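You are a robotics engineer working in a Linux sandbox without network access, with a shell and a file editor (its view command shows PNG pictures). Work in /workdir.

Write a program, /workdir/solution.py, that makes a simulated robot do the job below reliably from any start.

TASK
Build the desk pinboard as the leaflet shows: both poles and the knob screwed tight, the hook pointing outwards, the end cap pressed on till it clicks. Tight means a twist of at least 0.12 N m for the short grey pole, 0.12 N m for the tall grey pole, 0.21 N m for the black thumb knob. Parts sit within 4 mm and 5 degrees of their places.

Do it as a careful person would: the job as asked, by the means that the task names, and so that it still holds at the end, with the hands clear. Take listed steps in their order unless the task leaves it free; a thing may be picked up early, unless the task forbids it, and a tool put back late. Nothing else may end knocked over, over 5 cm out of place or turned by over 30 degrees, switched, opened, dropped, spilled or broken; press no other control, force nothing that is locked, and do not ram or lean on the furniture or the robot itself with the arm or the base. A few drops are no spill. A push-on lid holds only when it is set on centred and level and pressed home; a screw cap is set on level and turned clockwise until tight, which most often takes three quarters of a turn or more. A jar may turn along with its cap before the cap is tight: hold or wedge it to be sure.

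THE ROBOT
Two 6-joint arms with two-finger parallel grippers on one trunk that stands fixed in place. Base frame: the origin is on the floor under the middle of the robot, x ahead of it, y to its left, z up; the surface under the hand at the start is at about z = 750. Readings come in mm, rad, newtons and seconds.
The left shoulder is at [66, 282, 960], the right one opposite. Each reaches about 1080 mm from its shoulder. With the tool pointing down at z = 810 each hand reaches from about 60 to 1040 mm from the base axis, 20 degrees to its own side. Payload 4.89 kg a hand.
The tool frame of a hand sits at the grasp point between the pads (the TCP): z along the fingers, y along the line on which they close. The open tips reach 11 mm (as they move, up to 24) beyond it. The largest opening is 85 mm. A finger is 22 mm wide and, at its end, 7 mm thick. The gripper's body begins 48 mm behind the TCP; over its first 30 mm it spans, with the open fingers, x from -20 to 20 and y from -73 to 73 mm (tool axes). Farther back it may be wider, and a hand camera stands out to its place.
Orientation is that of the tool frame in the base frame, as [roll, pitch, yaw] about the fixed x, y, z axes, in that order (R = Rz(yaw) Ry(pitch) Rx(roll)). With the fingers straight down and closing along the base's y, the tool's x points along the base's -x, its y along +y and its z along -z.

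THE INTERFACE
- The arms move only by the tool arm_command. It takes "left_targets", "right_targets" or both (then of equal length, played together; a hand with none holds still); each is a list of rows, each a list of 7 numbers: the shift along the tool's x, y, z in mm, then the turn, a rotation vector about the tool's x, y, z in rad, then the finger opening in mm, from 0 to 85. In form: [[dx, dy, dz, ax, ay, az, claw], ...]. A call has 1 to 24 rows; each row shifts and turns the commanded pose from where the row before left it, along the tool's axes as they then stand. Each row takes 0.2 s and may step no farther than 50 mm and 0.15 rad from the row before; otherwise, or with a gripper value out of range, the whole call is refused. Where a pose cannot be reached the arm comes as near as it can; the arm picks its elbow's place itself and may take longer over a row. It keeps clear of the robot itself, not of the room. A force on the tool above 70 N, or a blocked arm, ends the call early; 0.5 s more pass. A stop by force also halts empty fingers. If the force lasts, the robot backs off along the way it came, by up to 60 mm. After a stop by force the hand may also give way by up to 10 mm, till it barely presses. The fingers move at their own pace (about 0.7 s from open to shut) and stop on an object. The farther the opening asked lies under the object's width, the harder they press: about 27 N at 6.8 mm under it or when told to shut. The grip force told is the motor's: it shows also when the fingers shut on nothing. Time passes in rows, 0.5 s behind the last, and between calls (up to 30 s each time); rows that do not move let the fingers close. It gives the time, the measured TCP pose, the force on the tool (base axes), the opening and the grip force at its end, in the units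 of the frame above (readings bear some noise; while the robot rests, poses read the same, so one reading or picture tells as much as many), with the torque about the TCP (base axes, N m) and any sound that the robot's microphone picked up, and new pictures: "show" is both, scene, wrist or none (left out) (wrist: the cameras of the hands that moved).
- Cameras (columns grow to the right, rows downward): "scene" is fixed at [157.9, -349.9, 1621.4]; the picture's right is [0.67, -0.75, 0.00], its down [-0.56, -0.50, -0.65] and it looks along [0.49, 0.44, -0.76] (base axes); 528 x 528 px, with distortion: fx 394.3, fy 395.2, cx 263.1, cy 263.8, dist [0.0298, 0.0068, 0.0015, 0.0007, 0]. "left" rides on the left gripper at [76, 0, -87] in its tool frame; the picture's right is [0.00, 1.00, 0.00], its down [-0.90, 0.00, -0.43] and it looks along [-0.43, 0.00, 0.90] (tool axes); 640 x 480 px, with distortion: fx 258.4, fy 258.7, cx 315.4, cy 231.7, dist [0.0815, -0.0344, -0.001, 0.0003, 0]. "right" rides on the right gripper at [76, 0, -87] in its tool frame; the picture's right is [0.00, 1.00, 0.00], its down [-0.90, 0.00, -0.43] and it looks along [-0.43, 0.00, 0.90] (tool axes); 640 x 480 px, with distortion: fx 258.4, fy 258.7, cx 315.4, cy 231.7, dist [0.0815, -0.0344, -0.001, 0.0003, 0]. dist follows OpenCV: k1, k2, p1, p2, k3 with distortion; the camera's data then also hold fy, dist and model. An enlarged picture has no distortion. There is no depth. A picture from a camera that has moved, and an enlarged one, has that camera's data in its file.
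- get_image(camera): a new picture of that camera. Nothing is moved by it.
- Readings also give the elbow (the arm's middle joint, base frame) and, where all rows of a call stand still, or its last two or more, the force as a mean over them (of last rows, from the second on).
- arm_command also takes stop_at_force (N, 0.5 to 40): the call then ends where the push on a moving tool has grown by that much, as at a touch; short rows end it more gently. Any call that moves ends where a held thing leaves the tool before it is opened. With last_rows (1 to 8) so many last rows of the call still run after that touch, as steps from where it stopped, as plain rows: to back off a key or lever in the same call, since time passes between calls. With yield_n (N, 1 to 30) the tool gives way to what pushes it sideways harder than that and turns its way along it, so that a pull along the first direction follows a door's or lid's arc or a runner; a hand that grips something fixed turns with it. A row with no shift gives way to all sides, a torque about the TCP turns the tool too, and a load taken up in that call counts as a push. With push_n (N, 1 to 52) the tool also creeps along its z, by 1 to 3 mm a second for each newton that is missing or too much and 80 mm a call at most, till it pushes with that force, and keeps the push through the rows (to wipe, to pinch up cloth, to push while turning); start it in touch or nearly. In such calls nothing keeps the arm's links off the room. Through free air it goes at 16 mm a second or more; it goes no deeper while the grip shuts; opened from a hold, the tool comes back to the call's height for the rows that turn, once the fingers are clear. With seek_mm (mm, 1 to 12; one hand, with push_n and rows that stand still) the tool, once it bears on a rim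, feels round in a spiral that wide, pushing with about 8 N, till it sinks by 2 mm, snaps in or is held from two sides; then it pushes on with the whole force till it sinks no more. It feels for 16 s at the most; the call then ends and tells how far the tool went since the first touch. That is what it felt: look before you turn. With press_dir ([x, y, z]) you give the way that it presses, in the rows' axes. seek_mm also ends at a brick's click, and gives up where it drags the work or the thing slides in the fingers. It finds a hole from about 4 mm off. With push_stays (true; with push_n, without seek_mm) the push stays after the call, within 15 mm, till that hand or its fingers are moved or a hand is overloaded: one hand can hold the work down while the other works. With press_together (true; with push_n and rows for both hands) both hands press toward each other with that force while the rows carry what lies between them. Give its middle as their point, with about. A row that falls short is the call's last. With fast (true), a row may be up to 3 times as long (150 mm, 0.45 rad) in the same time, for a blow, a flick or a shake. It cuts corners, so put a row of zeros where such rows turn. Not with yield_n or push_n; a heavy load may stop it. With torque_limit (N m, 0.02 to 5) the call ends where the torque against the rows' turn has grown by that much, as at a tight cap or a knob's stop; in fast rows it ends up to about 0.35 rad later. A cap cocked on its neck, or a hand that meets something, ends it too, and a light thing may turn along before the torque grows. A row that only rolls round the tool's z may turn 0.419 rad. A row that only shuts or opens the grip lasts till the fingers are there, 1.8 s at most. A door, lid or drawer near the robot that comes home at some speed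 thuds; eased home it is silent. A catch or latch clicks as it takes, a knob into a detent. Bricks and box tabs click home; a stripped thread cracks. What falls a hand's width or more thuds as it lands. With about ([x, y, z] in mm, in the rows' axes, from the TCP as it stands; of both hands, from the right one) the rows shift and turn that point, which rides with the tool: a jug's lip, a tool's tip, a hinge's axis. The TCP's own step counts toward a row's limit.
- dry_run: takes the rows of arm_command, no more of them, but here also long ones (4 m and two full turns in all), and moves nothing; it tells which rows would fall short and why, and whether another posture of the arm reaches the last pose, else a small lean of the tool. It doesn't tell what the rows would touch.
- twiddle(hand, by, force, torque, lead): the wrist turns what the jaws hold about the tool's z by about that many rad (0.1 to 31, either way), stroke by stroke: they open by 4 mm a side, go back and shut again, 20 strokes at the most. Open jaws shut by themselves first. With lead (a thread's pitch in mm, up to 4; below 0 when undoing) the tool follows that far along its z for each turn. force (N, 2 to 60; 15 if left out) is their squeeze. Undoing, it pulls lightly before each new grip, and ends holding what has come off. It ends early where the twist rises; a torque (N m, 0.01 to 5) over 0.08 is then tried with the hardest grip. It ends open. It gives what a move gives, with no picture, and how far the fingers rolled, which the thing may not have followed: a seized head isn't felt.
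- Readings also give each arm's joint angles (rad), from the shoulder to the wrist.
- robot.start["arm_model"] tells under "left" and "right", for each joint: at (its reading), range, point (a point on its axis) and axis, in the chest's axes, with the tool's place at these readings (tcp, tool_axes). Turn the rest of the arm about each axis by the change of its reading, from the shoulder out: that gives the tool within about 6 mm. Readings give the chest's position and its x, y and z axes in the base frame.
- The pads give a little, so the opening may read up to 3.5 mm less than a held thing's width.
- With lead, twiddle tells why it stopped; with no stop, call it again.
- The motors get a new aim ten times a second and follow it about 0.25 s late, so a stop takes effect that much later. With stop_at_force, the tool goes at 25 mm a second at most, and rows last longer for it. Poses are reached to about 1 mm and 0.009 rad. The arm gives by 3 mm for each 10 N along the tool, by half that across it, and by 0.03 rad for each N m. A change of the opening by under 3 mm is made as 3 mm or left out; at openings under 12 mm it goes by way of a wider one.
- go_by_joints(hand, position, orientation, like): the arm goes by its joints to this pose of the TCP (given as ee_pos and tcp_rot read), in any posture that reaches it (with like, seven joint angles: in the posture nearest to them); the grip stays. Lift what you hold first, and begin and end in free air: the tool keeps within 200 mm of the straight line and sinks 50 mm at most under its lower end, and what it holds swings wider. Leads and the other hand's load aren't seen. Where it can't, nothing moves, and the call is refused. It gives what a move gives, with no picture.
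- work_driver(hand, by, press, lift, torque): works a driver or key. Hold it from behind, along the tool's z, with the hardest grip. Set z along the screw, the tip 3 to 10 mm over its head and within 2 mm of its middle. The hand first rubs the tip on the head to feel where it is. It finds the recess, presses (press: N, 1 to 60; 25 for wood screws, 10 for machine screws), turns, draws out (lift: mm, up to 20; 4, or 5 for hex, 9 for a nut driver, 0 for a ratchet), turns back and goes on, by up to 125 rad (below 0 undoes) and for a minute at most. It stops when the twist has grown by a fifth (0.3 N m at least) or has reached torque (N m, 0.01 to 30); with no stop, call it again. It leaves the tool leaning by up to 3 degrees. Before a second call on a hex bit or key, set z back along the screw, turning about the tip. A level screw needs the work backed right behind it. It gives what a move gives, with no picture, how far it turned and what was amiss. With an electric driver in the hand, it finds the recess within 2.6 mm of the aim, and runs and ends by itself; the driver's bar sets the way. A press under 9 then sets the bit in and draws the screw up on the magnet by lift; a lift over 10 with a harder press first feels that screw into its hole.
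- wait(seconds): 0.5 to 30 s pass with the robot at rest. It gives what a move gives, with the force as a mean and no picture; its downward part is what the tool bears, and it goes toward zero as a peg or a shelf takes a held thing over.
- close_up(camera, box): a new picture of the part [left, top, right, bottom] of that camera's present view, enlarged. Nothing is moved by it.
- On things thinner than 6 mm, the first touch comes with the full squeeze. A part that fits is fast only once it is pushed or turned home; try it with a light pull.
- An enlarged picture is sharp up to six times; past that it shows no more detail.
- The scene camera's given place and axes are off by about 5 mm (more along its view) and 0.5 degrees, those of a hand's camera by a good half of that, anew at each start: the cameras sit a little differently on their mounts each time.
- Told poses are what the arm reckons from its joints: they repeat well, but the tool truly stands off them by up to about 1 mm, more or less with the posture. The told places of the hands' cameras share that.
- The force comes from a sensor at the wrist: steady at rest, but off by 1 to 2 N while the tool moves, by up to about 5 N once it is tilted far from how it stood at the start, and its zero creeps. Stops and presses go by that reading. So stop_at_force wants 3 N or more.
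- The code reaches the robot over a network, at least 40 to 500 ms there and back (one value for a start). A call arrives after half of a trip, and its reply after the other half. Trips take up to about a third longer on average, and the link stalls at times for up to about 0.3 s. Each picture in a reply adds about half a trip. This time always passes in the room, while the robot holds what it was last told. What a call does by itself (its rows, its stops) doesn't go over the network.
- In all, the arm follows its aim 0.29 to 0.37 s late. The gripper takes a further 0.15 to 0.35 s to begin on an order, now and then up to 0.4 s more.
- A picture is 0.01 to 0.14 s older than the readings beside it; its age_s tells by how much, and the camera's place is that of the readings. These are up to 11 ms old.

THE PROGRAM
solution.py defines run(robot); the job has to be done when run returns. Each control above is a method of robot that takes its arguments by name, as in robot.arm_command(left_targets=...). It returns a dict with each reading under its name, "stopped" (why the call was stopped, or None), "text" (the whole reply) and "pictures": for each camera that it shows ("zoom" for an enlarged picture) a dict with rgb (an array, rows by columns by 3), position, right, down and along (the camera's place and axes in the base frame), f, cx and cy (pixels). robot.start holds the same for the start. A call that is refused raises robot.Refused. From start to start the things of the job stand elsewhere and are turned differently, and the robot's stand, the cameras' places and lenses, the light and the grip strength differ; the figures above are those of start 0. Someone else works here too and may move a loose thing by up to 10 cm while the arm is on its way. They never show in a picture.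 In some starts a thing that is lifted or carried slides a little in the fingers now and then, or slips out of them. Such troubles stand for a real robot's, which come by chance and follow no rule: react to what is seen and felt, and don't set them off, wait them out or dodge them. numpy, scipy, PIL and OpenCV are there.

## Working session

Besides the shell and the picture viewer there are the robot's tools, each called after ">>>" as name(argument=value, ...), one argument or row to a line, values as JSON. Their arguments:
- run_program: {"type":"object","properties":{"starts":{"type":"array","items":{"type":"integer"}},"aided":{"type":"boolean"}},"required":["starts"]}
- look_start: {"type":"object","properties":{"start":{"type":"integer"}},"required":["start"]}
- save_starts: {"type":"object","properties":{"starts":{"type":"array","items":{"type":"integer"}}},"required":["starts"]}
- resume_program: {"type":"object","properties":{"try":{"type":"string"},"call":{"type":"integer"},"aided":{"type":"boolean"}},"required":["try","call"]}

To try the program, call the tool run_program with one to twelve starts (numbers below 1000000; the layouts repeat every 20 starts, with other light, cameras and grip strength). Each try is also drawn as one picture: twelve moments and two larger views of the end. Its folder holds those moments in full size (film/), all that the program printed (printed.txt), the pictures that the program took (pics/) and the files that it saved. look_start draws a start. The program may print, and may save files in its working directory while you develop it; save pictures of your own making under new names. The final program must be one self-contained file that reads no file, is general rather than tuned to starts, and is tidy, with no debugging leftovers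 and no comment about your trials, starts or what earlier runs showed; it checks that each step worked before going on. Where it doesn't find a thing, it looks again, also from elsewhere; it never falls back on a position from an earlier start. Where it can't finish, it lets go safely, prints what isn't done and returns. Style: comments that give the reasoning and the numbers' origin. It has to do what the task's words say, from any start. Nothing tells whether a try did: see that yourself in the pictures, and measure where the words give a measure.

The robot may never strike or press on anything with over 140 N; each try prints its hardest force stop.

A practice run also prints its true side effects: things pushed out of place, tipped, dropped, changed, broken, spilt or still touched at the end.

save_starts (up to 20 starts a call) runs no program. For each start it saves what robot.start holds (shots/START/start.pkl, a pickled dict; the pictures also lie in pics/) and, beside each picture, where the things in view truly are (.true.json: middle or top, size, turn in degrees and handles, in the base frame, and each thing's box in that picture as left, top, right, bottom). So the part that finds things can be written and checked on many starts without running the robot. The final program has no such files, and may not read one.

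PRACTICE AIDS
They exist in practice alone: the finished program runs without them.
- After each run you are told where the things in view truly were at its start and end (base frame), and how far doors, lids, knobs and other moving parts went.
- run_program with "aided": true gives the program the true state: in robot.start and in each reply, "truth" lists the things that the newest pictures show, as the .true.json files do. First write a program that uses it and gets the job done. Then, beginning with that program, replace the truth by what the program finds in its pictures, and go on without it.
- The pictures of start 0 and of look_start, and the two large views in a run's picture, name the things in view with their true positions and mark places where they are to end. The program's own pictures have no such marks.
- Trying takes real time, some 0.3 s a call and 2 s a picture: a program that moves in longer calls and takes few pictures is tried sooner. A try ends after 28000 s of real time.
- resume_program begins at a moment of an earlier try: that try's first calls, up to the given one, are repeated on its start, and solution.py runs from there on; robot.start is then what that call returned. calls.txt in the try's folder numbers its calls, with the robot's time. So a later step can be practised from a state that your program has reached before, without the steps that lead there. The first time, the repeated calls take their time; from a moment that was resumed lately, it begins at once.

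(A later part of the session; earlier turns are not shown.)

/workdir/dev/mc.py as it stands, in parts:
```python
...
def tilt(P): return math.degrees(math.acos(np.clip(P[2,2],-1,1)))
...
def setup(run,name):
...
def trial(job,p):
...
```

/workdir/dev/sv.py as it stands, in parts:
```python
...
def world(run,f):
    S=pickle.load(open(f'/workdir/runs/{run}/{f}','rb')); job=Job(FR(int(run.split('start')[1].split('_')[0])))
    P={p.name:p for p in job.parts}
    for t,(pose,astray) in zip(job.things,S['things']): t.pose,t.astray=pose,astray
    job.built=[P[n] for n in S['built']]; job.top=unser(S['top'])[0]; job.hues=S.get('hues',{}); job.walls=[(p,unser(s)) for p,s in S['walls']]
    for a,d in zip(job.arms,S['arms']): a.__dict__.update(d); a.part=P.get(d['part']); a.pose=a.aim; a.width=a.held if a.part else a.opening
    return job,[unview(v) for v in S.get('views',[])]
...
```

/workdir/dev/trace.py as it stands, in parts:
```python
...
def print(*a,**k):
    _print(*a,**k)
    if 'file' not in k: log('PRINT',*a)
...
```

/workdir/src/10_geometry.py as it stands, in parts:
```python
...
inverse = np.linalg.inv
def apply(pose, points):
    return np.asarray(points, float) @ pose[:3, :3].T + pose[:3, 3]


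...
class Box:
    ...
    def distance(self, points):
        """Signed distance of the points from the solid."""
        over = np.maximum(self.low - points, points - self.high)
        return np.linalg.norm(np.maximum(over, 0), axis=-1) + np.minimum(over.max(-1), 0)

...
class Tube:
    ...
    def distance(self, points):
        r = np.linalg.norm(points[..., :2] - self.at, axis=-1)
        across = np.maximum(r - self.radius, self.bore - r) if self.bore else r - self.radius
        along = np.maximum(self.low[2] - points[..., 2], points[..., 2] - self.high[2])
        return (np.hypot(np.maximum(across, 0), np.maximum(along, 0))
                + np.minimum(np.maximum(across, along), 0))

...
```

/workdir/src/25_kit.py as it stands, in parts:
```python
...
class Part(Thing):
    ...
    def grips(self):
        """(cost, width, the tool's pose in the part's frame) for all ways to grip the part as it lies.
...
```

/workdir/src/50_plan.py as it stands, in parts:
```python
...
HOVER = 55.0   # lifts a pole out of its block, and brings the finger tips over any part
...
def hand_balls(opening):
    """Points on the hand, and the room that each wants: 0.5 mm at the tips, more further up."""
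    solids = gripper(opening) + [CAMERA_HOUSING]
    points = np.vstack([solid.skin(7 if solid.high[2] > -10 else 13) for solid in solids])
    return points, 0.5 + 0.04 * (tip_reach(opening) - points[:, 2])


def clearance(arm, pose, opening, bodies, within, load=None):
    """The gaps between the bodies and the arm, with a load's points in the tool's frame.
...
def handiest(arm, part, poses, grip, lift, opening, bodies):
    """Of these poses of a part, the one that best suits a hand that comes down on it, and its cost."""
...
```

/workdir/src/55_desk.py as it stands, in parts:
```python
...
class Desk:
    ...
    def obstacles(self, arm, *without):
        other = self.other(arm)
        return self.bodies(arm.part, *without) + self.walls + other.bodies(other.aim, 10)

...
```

```bash
cd /workdir && grep -h '^desk' runs/03[5678]*/log.txt; cat src/45_scan.py
```

```text
desk [ 500. -986.  750.] [984. 574. 750.]
desk [  548. -1010.   750.] [1028.  582.  750.]
desk [ 400. -926.  750.] [876. 622. 750.]
desk [ 452. -962.  750.] [924. 574. 750.]
desk [ 452. -962.  750.] [924. 574. 750.]
desk [ 452. -958.  750.] [928. 578. 750.]
desk [ 500. -986.  750.] [972. 622. 750.]
desk [ 448. -958.  750.] [924. 582. 750.]
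desk [ 496. -982.  750.] [972. 678. 750.]
desk [  548. -1014.   750.] [1028.  266.  750.]
desk [ 448. -958.  750.] [924. 570. 750.]
desk [ 452. -962.  750.] [928. 578. 750.]
desk [ 500. -990.  750.] [988. 574. 750.]
desk [ 448. -962.  750.] [936. 582. 750.]
desk [ 504. -986.  750.] [980. 578. 750.]
desk [  544. -1070.   750.] [1028.  678.  750.]
desk [  500. -1070.   750.] [976. 678. 750.]
desk [  400. -1070.   750.] [876. 678. 750.]
desk [ 456. -962.  750.] [928. 582. 750.]
desk [  356. -1070.   750.] [832. 678. 750.]
desk [ 348. -902.  750.] [828. 574. 750.]
desk [ 452. -958.  750.] [932. 586. 750.]
desk [  548. -1070.   750.] [1028.  682.  750.]
desk [ 448. -958.  750.] [924. 570. 750.]

# ======================================================================================
# Finding things by their colours, in several views at once
# ======================================================================================

# How each colour differs from the desk beside it, and by how much that varies: in the
# logarithms of green, of red over green and of blue over green. Light and colour cast
# cancel out in these differences.
COLOURS = {
    "desk": ((0, 0, 0), (0.45, 0.016, 0.022)),
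    "slate": ((-0.23, -0.09, 0.17), (0.14, 0.025, 0.03)),
    "black": ((-0.85, -0.075, 0.135), (0.22, 0.03, 0.045)),
    "grey": ((-0.17, -0.055, 0.04), (0.2, 0.03, 0.03)),
    "cream": ((0.33, -0.055, 0.1), (0.2, 0.025, 0.025)),
    "wood": ((0.1, 0.08, -0.15), (0.3, 0.03, 0.045)),
    "pink": ((-0.08, 0.23, 0.08), (0.25, 0.04, 0.03)),
    "teal": ((-0.3, -0.7, 0.13), (0.45, 0.25, 0.06)),
    "purple": ((-0.7, 0.03, 0.5), (0.45, 0.05, 0.15)),
    "blue": ((-0.2, -0.37, 0.63), (0.35, 0.08, 0.1)),
    "yellow": ((0.45, -0.06, -0.78), (0.3, 0.07, 0.15)),
}
VOXEL = 4.0   # mm; a quarter of the thinnest thing that is looked for


class Tints:
    """The colours of one view. `patch` is a box round a piece of the desk top, and `hue`
    is about how the desk looks to this camera, if that is known."""

    def __init__(self, view, patch, hue):
        self.view = view
        red, green, blue = cv2.split(np.log(cv2.GaussianBlur(view.rgb.astype(np.float32), (0, 0), 1) + 8))
        tints = np.dstack([green, red - green, blue - green])
        rows, columns = np.mgrid[1.5:green.shape[0]:4, 1.5:green.shape[1]:4]
        slopes = (np.c_[columns.ravel(), rows.ravel()] - view.centre) / view.f
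        rays = np.c_[slopes, np.ones(len(slopes))] @ view.pose[:3, :3].T
        self.ground = view.eye + rays * (view.eye[2] - TABLE) / np.maximum(-rays[:, 2:], 0.1)
        self.open = ~self.covered(view.screens)
        on_desk = self.mask(patch.distance(self.ground) < 1) & self.open
        hues = tints[on_desk][::7, 1:]
        if hue is None:   # it is the commonest on the patch, and warmer than most things on it
            hue = np.array([np.percentile(hues[:, 0], 65), np.percentile(hues[:, 1], 35)])
        for _ in range(6):
            hue = np.average(hues, 0, np.exp(-((hues - hue) ** 2).sum(1) / 0.03 ** 2) + 1e-9)
        self.hue = hue
        tints[..., 1:] -= hue
        bare = (on_desk & (np.linalg.norm(tints[..., 1:], axis=2) < 0.04)).astype(np.float32)
        tints -= (cv2.GaussianBlur(tints * bare[..., None], (0, 0), 25) + 0.01 * tints[bare > 0].mean(0)) / (
            cv2.GaussianBlur(bare, (0, 0), 25)[..., None] + 0.01)
        self.tints = tints
        self.like_desk = self.likeness("desk")

    def mask(self, flags):
        """From the coarse grid of rays to the picture's pixels."""
        height, width = self.view.rgb.shape[:2]
        return cv2.resize(flags.reshape(-1, width // 4).astype(np.float32), (width, height)) > 0

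    def covered(self, bodies):
        return self.mask(hidden(self.ground, self.view.eye, bodies))

    def likeness(self, colour):
        middle, tolerance = np.float32(COLOURS[colour])
        return np.exp(-0.5 * (((self.tints - middle) / tolerance) ** 2).sum(2))

    def match(self, colour):
        """For each pixel 0 to 1: whether it has this colour rather than the desk's or any other."""
        like = self.likeness(colour)
        return like / (like + 0.03 + (colour != "desk") * self.like_desk)


def inner_points(thing):
    """For each of a thing's colours, points a little under its surface."""
    points = np.random.default_rng(0).uniform(thing.hull.low, thing.hull.high, (40000, 3))
    solids = [solid for solid in thing.solids if solid.colour]
    distances = np.array([solid.distance(points) for solid in solids])
    colours = np.array([solid.colour for solid in solids])[distances.argmin(0)]
    under_skin = np.abs(distances.min(0) + 2.5) < 1.5
    return {colour: points[(colours == colour) & under_skin][:200] for colour in set(colours)}


def ring_points(thing, rest):
    """Points on the desk 4 to 10 mm round a thing that rests in this way, in its own frame."""
    if thing.solids is LEAFLET:   # which hides the desk behind it; its ends count as much as its front
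        return np.array([point for k in range(50) for point in (
            (k * 89 % 420 - 210, -7, 0), ((-217, 217)[k % 2], k * 17 % 50, 0))])
    corners = apply(rest, thing.hull.skin(1000))
    grid = np.mgrid[tuple(slice(a - 12, b + 12, 2) for a, b in zip(corners.min(0)[:2], corners.max(0)))]
    points = np.c_[grid.reshape(2, -1).T, np.full(grid[0].size, -1)]
    bare = ~hidden(points, 1e6 * UP, [(rest, thing.solids)])
    away = 2 * cv2.distanceTransform(np.uint8(bare).reshape(grid[0].shape), cv2.DIST_L2, 5).ravel()
    return apply(inverse(rest), np.random.default_rng(0).permutation(points[(away > 4) & (away < 10)])[:200])


def shell_points(thing):
    """Points 6 to 12 mm outside a thing's hull, in its own frame."""
    points = np.random.default_rng(0).uniform(thing.hull.low - 12, thing.hull.high + 12, (2000, 3))
    return points[np.abs(thing.hull.distance(points) - 9) < 3][:200]


class Scan:
    """The space over the desk, seen from several places.

    A point inside a thing has that thing's colour in every view; a point beside it has not.
    """

    def __init__(self, views, top, hues, patch=None):
        self.tints = [Tints(view, patch or top, hues.get(view.hand)) for view in views]
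        self.low = np.array([*(top.low[:2] - 20), TABLE - VOXEL / 2])
        self.size = np.array([*np.ceil((top.high - top.low + 40)[:2] / VOXEL), 62], int)
        self.bare = self.on_desk("desk")

    def votes(self, tints, colour, heights):
        """For the cells at these heights: whether one view shows the colour there, and whether it counts."""
        view = tints.view
        image = np.dstack([tints.match(colour) * tints.open, tints.open])
        lens = np.array([[view.f, 0, view.centre[0]], [0, view.f, view.centre[1]], [0, 0, 1]])
        planes = (np.c_[VOXEL * np.eye(3)[:, 1::-1], [*self.low[:2], z] - view.eye] for z in heights)
        layers = [cv2.warpPerspective(image, lens @ view.pose[:3, :3].T @ plane, tuple(self.size[1::-1]),
                                      flags=cv2.WARP_INVERSE_MAP | cv2.INTER_LINEAR) for plane in planes]
        return np.transpose(layers, (3, 1, 2, 0))

    def on_desk(self, colour):
        """Where any view shows this colour on the desk's top."""
        return np.max([self.votes(tints, colour, [TABLE])[0, ..., 0] for tints in self.tints], 0)

    def volume(self, colour, doubt):
        """The share of the views that show this colour, for each cell; the lowest cells lie under the
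        desk's top. The doubt counts as so many views against it."""
        heights = self.low[2] + VOXEL * np.arange(self.size[2])
        shown, counted = sum(self.votes(tints, colour, heights) for tints in self.tints)
        return shown / (counted + doubt) * (heights > TABLE)

    def cells(self, places):
        cells = np.clip(np.rint((places - self.low) / VOXEL).astype(int), 0, self.size - 1)
        return tuple(np.moveaxis(cells, -1, 0))

    def desk_top(self):
        """The box round the large pieces of desk colour; the leaflets' pictures give pieces of up to 70 mm."""
        bare = cv2.morphologyEx(np.uint8(self.bare > 0.5), cv2.MORPH_OPEN, np.ones((7, 7)))
        pieces = cv2.connectedComponents(bare)[1]
        large = np.bincount(pieces.ravel()) * VOXEL ** 2 > 100 ** 2
        places = self.low[:2] + VOXEL * np.argwhere(large[pieces] & (bare > 0))
        if len(places) * VOXEL ** 2 < 300 ** 2:
            raise Setback("the desk is not in view")
        return Box(*zip(places.min(0), places.max(0)), (TABLE, TABLE))

    def explain(self, thing):
        """Take the pixels that show a thing out of the search for the next ones."""
        for tints in self.tints:
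            cover = cv2.dilate(np.uint8(tints.covered([thing.body])), np.ones((3, 3))) > 0
            if thing.solids is not LEAFLET:   # which has pictures of all the parts on it
                cover &= sum(map(tints.match, {solid.colour for solid in thing.solids} - {None})) > 0.2
            tints.open = tints.open & ~cover

    def judge(self, groups, ground):
        """A function that tells for poses, up to 1, whether a thing's colours are seen there
        (groups of its points, each with a volume), and the ground at the points of a ring round it."""
        def score(poses, ring, use=None):
            if len(poses) > 2000:   # by halves, to spare memory
                return np.concatenate([score(half, ring, use) for half in np.array_split(poses, 2)])

            def mean(points, table):
                places = points[:use] @ poses[:, :3, :3].transpose(0, 2, 1) + poses[:, None, :3, 3]
                return table[self.cells(places)[:table.ndim]].mean(1)
            return np.mean([mean(*group) ** 0.5 for group in groups], 0) ** 2 * (0.3 + 0.7 * mean(ring, ground))
        return score

    def colours(self, thing, doubt=0.3):
        return [(points, self.volume(colour, doubt)) for colour, points in inner_points(thing).items()]

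    def desk_judge(self, thing):
        """A judge for a thing with bare desk round it. Brown card may lie at a leaflet's foot."""
        card = self.on_desk("wood") if thing.solids is LEAFLET else 0
        return self.judge(self.colours(thing), np.maximum(self.bare, card))

    def candidates(self, thing, judge, rest):
        """The best few poses for a thing that rests on the desk in this way."""
        places = self.low + VOXEL * np.mgrid[5:self.size[0] - 5:2, 5:self.size[1] - 5:2, :1].reshape(3, -1).T
        places[:, 2] = TABLE + apply(rest, thing.middle)[2]
        turns = [turn(z=yaw) @ rest[:3, :3] for yaw in (thing.yaws if thing.yaw_shows(rest) else [0])]
        return best_poses(thing, partial(judge, ring=ring_points(thing, rest)), places, turns, (5, 5, 0, 0, 0, 0.06))

    def leads(self, part):
        """The best few poses for a part that may lie anyhow, and on top of other things."""
        groups = self.colours(part, 1.5)   # in mid air, one or two views agree by chance
        coloured = np.max([volume for _, volume in groups], 0)
        score = partial(self.judge(groups, 1 - coloured), ring=shell_points(part))
        thick = uniform_filter(coloured, 3)[6:-6, 6:-6, ::2]   # not in the dark gap behind the desk
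        cells = np.array(np.unravel_index(np.argsort(-thick, None)[:6000], thick.shape)).T * [1, 1, 2] + [6, 6, 0]
        turns = [turn(z=yaw) @ tip for tip in part.tips for yaw in (ALL_ROUND if part.yaw_shows(tip) else [0])]
        poses = best_poses(part, score, self.low + VOXEL * cells, turns, (3, 3, 3, 0.05, 0.05, 0.05))
        return [pose for pose in poses if score(pose[None])[0] > 0.15]


def best_poses(thing, score, places, turns, scatter):
    """Up to five poses, 30 mm apart, that score best with the thing's middle at one of the places."""
    shortlist = []
    for axes in turns:
        poses = np.tile(thing.centred(np.zeros(3), axes), (len(places), 1, 1))
        poses[:, :3, 3] += places
        shortlist.append(poses[np.argsort(-score(poses, use=10))[:200]])
    poses = np.vstack(shortlist)
    poses, found = poses[np.argsort(-score(poses))], []
    while len(poses) and len(found) < 5:
        found.append(polish(score, poses[0], thing.middle, scatter))
        poses = poses[np.linalg.norm((poses - poses[0])[:, :2] @ [*thing.middle, 1], axis=1) > 30]
    return found


def polish(score, pose, middle, scatter):
    """Climb to the best pose nearby, by ever smaller random steps."""
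    random = np.random.default_rng(0)
    for share in (1, 1, 0.6, 0.6, 0.3, 0.3, 0.15):
        about = frame(apply(pose, middle))
        trials = np.array([pose] + [about @ twist(step) @ inverse(about) @ pose
                                    for step in random.normal(0, share, (60, 6)) * scatter])
        pose = trials[score(trials).argmax()]
    return pose
```

```bash
cd /workdir/dev && cat > t23.py <<'E'
from mc import *
run=[r for r in os.listdir('/workdir/runs') if r.startswith('038') and '124' in r][0]
job,_=world(run,'stand174.pkl'); p=next(p for p in job.parts if p.name=='end cap')
j2,_=setup(run,'end cap'); job.surveyor.scan=j2.surveyor.scan
for a in job.arms: a.aim=a.pose=a.home; a.opening=a.width=85.
print(ps(p.pose),tilt(p.pose)); print(inverse(job.block.pose)@p.pose)
for arm in job.arms:
  B=job.obstacles(arm,p); res=[]
  for price,w,g in p.grips():
    own=min(s.distance(apply(g,hand_balls(round(w)+4)[0])).min() for s in p.solids)
    for sp in (22,9):
      c,pose=handiest(arm,p,[p.pose@s for s in p.spins[:1]],g,HOVER,w+sp,B)
      room=clearance(arm,p.pose@g,w+sp,B,12.)
      res.append((round(room.min(),1),round(c,2),round(price,2),w,sp,round(own,1),round(180-tilt(p.pose@g))))
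  res.sort(reverse=True); print(arm.hand,res[:12])
t0=time.time(); print(trial(job,p),time.time()-t0)
E
python t23.py
```

```text
[ 762.52 -134.51  763.01] r[-133.79    6.51  117.04] 97.68451925281336
[[  0.06   0.94  -0.33  -9.81]
 [  0.12  -0.34  -0.93 -33.21]
 [ -0.99   0.02  -0.13  13.01]
 [  0.     0.     0.     1.  ]]
left [(np.float64(-0.3), inf, np.float64(0.57), 24, 9, np.float64(2.3), 10), (np.float64(-0.3), inf, np.float64(0.57), 24, 9, np.float64(2.3), 10), (np.float64(-0.3), inf, np.float64(0.47), 24, 9, np.float64(2.1), 10), (np.float64(-0.3), inf, np.float64(0.47), 24, 9, np.float64(2.1), 10), (np.float64(-0.4), inf, np.float64(0.57), 24, 9, np.float64(2.1), 0), (np.float64(-0.4), inf, np.float64(0.57), 24, 9, np.float64(2.1), 0), (np.float64(-0.6), inf, np.float64(0.47), 24, 9, np.float64(2.2), 0), (np.float64(-0.6), inf, np.float64(0.47), 24, 9, np.float64(2.2), 0), (np.float64(-0.7), inf, np.float64(0.57), 24, 9, np.float64(2.1), 20), (np.float64(-0.7), inf, np.float64(0.57), 24, 9, np.float64(2.1), 20), (np.float64(-0.7), inf, np.float64(0.47), 24, 9, np.float64(2.2), 20), (np.float64(-0.7), inf, np.float64(0.47), 24, 9, np.float64(2.2), 20)]
right [(np.float64(-0.3), inf, np.float64(0.57), 24, 9, np.float64(2.3), 10), (np.float64(-0.3), inf, np.float64(0.57), 24, 9, np.float64(2.3), 10), (np.float64(-0.3), inf, np.float64(0.47), 24, 9, np.float64(2.1), 10), (np.float64(-0.3), inf, np.float64(0.47), 24, 9, np.float64(2.1), 10), (np.float64(-0.4), inf, np.float64(0.57), 24, 9, np.float64(2.1), 0), (np.float64(-0.4), inf, np.float64(0.57), 24, 9, np.float64(2.1), 0), (np.float64(-0.6), inf, np.float64(0.47), 24, 9, np.float64(2.2), 0), (np.float64(-0.6), inf, np.float64(0.47), 24, 9, np.float64(2.2), 0), (np.float64(-0.7), inf, np.float64(0.57), 24, 9,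 np.float64(2.1), 20), (np.float64(-0.7), inf, np.float64(0.57), 24, 9, np.float64(2.1), 20), (np.float64(-0.7), inf, np.float64(0.47), 24, 9, np.float64(2.2), 20), (np.float64(-0.7), inf, np.float64(0.47), 24, 9, np.float64(2.2), 20)]
FAIL 5.143805742263794
```

```bash
cd /workdir && cat dev/res.py dev/mkres.py; cat src/62_witness.py; cat dev/lg.sh
```

```text
class R:
    def __init__(s,robot):
        s.r=robot; s.start=dict(robot.start)
        s.start['arm_model']={'left':{'point':[[66,282,0]]},'right':{'point':[[66,-282,0]]}}
        s.start['pictures']={h:robot.get_image(camera=h)['pictures'][h] for h in('left','right')}
        s.start['chest position']=[0,0,960]
    def __getattr__(s,n): return getattr(s.r,n)
def unser(L):
    out=[]
    for n,d in L:
        o=object.__new__(globals()[n]); o.__dict__.update(d); out.append(o)
    return out
def restore(robot):
    import base64; S=pickle.loads(base64.b64decode(STATE))
    job=Job(R(robot)); JOB.append(job); P={p.name:p for p in job.parts}
    job.base.pose=S['base']
    for n,p in S['parts'].items(): P[n].pose=p
    job.built=[P[n] for n in S['built']]; job.others=[]
    for n,p,s in S['others']: t=Thing(n,unser(s)); t.pose=p; job.others.append(t)
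    job.walls=[(p,unser(s)) for p,s in S['walls']]
    for a,d in zip(job.arms,S['arms']):
        a.__dict__.update(d); a.part=P.get(d['part'])
    return job
_unser=unser
def unser(L):
    for n,d in L: d.pop('at',None)
    return _unser(L)
import sys,pickle,base64
run,tag=sys.argv[1:3]; b=open(f'/workdir/runs/{run}/state_{tag}.pkl','rb').read(); t=pickle.loads(b)['t']
open('/workdir/dev/_state.py','w').write(f'\nSTATE={base64.b64encode(b)!r}\n')
C=[l.split() for l in open(f'/workdir/runs/{run}/calls.txt')]
print('call',min((c for c in C if c[-1]=='wait'),key=lambda c:abs(float(c[1])-t)),t)


# ======================================================================================
# One hand's camera watches what the other hand does
# ======================================================================================

class Witness:
    """Measures a part against the rims on the board, from two sides.

    Part and board are seen in the same pictures, so the errors of arms and cameras cancel.
    keep_clear: bodies that the arm has to leave room for.
    """

    def __init__(self, desk, arm, part, rims, keep_clear=()):
        self.desk, self.arm, self.part, self.rims = desk, arm, part, rims
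        self.lookouts = self.choose_lookouts(desk.obstacles(arm) + list(keep_clear))

    def choose_lookouts(self, bodies):
        desk, arm, other = self.desk, self.arm, self.desk.other(self.arm)
        points = (self.rims[:, None] + Box((-9, 9), (-9, 9), (2, 12)).skin(20)).reshape(-1, 3)
        middle, surroundings = points.mean(0), np.vstack([cube(rim, 35) for rim in self.rims])
        screens, held = desk.bodies(self.part) + other.bodies(other.aim), [self.part.body] * bool(other.part)
        corners = apply(self.part.pose, self.part.hull.skin(60))
        options = []
        for bearing, dip, distance in product(np.radians(range(-135, 136, 15)), (0.5, 0.75, 1.05),
                                              (260, 340, 450, 600)):
            pose = arm.facing(middle, bearing, dip, distance)
            cost = 0.3 * strain(arm, pose) + 0.5 * dip + distance / 900
            if (cost < math.inf and arm.frames(pose, surroundings)
                    and clearance(arm, pose, arm.opening, bodies, 40.0).min() >= 30):
                eye, in_the_way = (pose @ arm.camera)[:3, 3], screens + [(pose, gripper(arm.opening))]
                cost += 4 * hidden(points, eye, in_the_way + held).mean() + 2 * hidden(corners, eye, in_the_way).mean()
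                options.append((cost, unit(middle - eye), pose))
        while len(options) > 1:
            pair = min(combinations(options, 2), key=lambda pair: (
                pair[0][0] + pair[1][0] + 2 * (pair[0][1] @ pair[1][1]) ** 2))
            poses = self.nearest_first([option[2] for option in pair])
            barred = next((end for start, end in zip([arm.aim] + poses, poses)
                           if desk.way(arm, start, end) is None), None)
            if barred is None:
                return poses
            options = [option for option in options if option[2] is not barred]
        raise Setback("there is no room to look")

    def nearest_first(self, poses):
        return sorted(poses, key=lambda pose: np.linalg.norm(pose - self.arm.aim))

    def portraits(self):
        """Views of a loose part from both lookouts; of a pole, also of each end."""
        desk, part, views = self.desk, self.part, []
        spots = [(part.middle, part.size.max() / 2 + 15)]
        spots += [(z * UP, 30) for z in (0, part.size[2]) if part.solids in POLES]
        for pose in self.lookouts:
            desk.go(self.arm, pose)
            views += [desk.view(self.arm, cube(apply(part.pose, point), reach)) for point, reach in spots]
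        return views

    def sight(self, rounds, spread, about=None):
        """The part's pose as both lookouts show it, well within the spread of one of the guesses.

        rounds: lists of guesses; a further one is tried only if none so far fits well.
        """
        desk, arm, part, views = self.desk, self.arm, self.part, []
        for pose in self.nearest_first(self.lookouts):
            desk.go(arm, pose)
            whole = desk.view(arm, apply(desk.base.pose, desk.board().hull.skin(40)))
            close = [desk.view(arm, cube(rim, 35)) for rim in self.rims]
            back = desk.base.pose @ inverse(desk.fit_board(part, [whole] + close, self.rims))
            views += [view.moved(back) for view in close + [desk.view(arm, apply(part.pose, part.hull.skin(40)))]]
        # In a grip the panel is as much thinner, rings and all, as the fingers have closed.
        holder = desk.other(arm)
        squash = np.diag([1, min(holder.width / 12, 1) if holder.part and part.solids is PANEL else 1, 1, 1])
        fits = []
        for guesses in rounds:
            fits += [desk.fit(part.solids, guess @ squash, views, [part], np.divide(spread, 3), spread, about=about)
                     for guess in guesses]
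            found = max(fits, key=lambda found: found.evidence)
            if found.support > SEEN + 0.1:
                break
        if found.support < 0.45:
            raise Setback(f"the {part.name} is not seen where it should be")
        return found.pose @ inverse(squash)
#!/bin/sh
# lg.sh run [from-pattern [to-pattern]]
sed -n "/${2:-.}/,/${3:-NEVER}/p" /workdir/runs/$1/log.txt | sed -e 's/  */ /g; s/\[ /[/g; s/ \]/]/g; s/STOP stopped in row \([0-9]*\).*force on the tool changed.*/STOP\1/; s/{.stop_at_force.: /{/' | cut -c1-${W:-230}
```

```bash
cd /workdir && grep -n "def gaps" -A22 src/10_geometry.py; cd dev; (timeout 550 python mc.py 100 4 panel > /tmp/mc_a.txt 2>&1 &) ; timeout 550 python mc.py 110 4 panel > /tmp/mc_b.txt 2>&1; sleep 1; cat /tmp/mc_a.txt /tmp/mc_b.txt
```

```text
210:def gaps(points, radii, bodies, within):
211-    """The room between balls at the points and each body, a (pose, solids) pair, near them."""
212-    result = [within]
213-    for pose, solids in bodies:
214-        local = apply(inverse(pose), points)
215-        near = hull(solids).distance(local) - radii < within
216-        if near.any():
217-            result.append(min((solid.distance(local[near]) - radii[near]).min() for solid in solids))
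218-    return np.minimum(result, within)
219-
220-
221-def hidden(points, eye, bodies):
222-    """Which points one of the bodies hides from the eye."""
223-    rays = eye - points
224-    points = points + 0.4 * unit(rays)   # off the surface that they lie on
225-    result = np.zeros(len(points), bool)
226-    for pose, solids in bodies:
227-        local, local_rays = apply(inverse(pose), points), rays @ pose[:3, :3]
228-        if len(solids) == 1 or hull(solids).blocks(local, local_rays).any():
229-            for solid in solids:
230-                result |= solid.blocks(local, local_rays)
231-    return result
232-
100 start121 panel t90 free [(1, 'base'), (14, 'ledge')] walls[409. 465.] :: l w18/40 take30 put90 ->[424. 226.] t0 | FINAL l w12/34 take0 put0 ->[574. 161.] t0 8s
110 start98 panel t90 free [(7, 'base'), (14, 'ledge')] walls[445. 520.] :: r w18/40 take40 put90 ->[576. 110.] t0 | FINAL l w12/34 take0 put0 ->[758. 111.] t0 8s
111 start96 panel t90 free [(5, 'panel rest'), (37, 'leaflet')] walls[ 47. 239.] :: FAIL 0s
112 start75 panel t90 free [(3, 'panel rest'), (99, 'base')] walls[151.  89.] :: FAIL 0s
```

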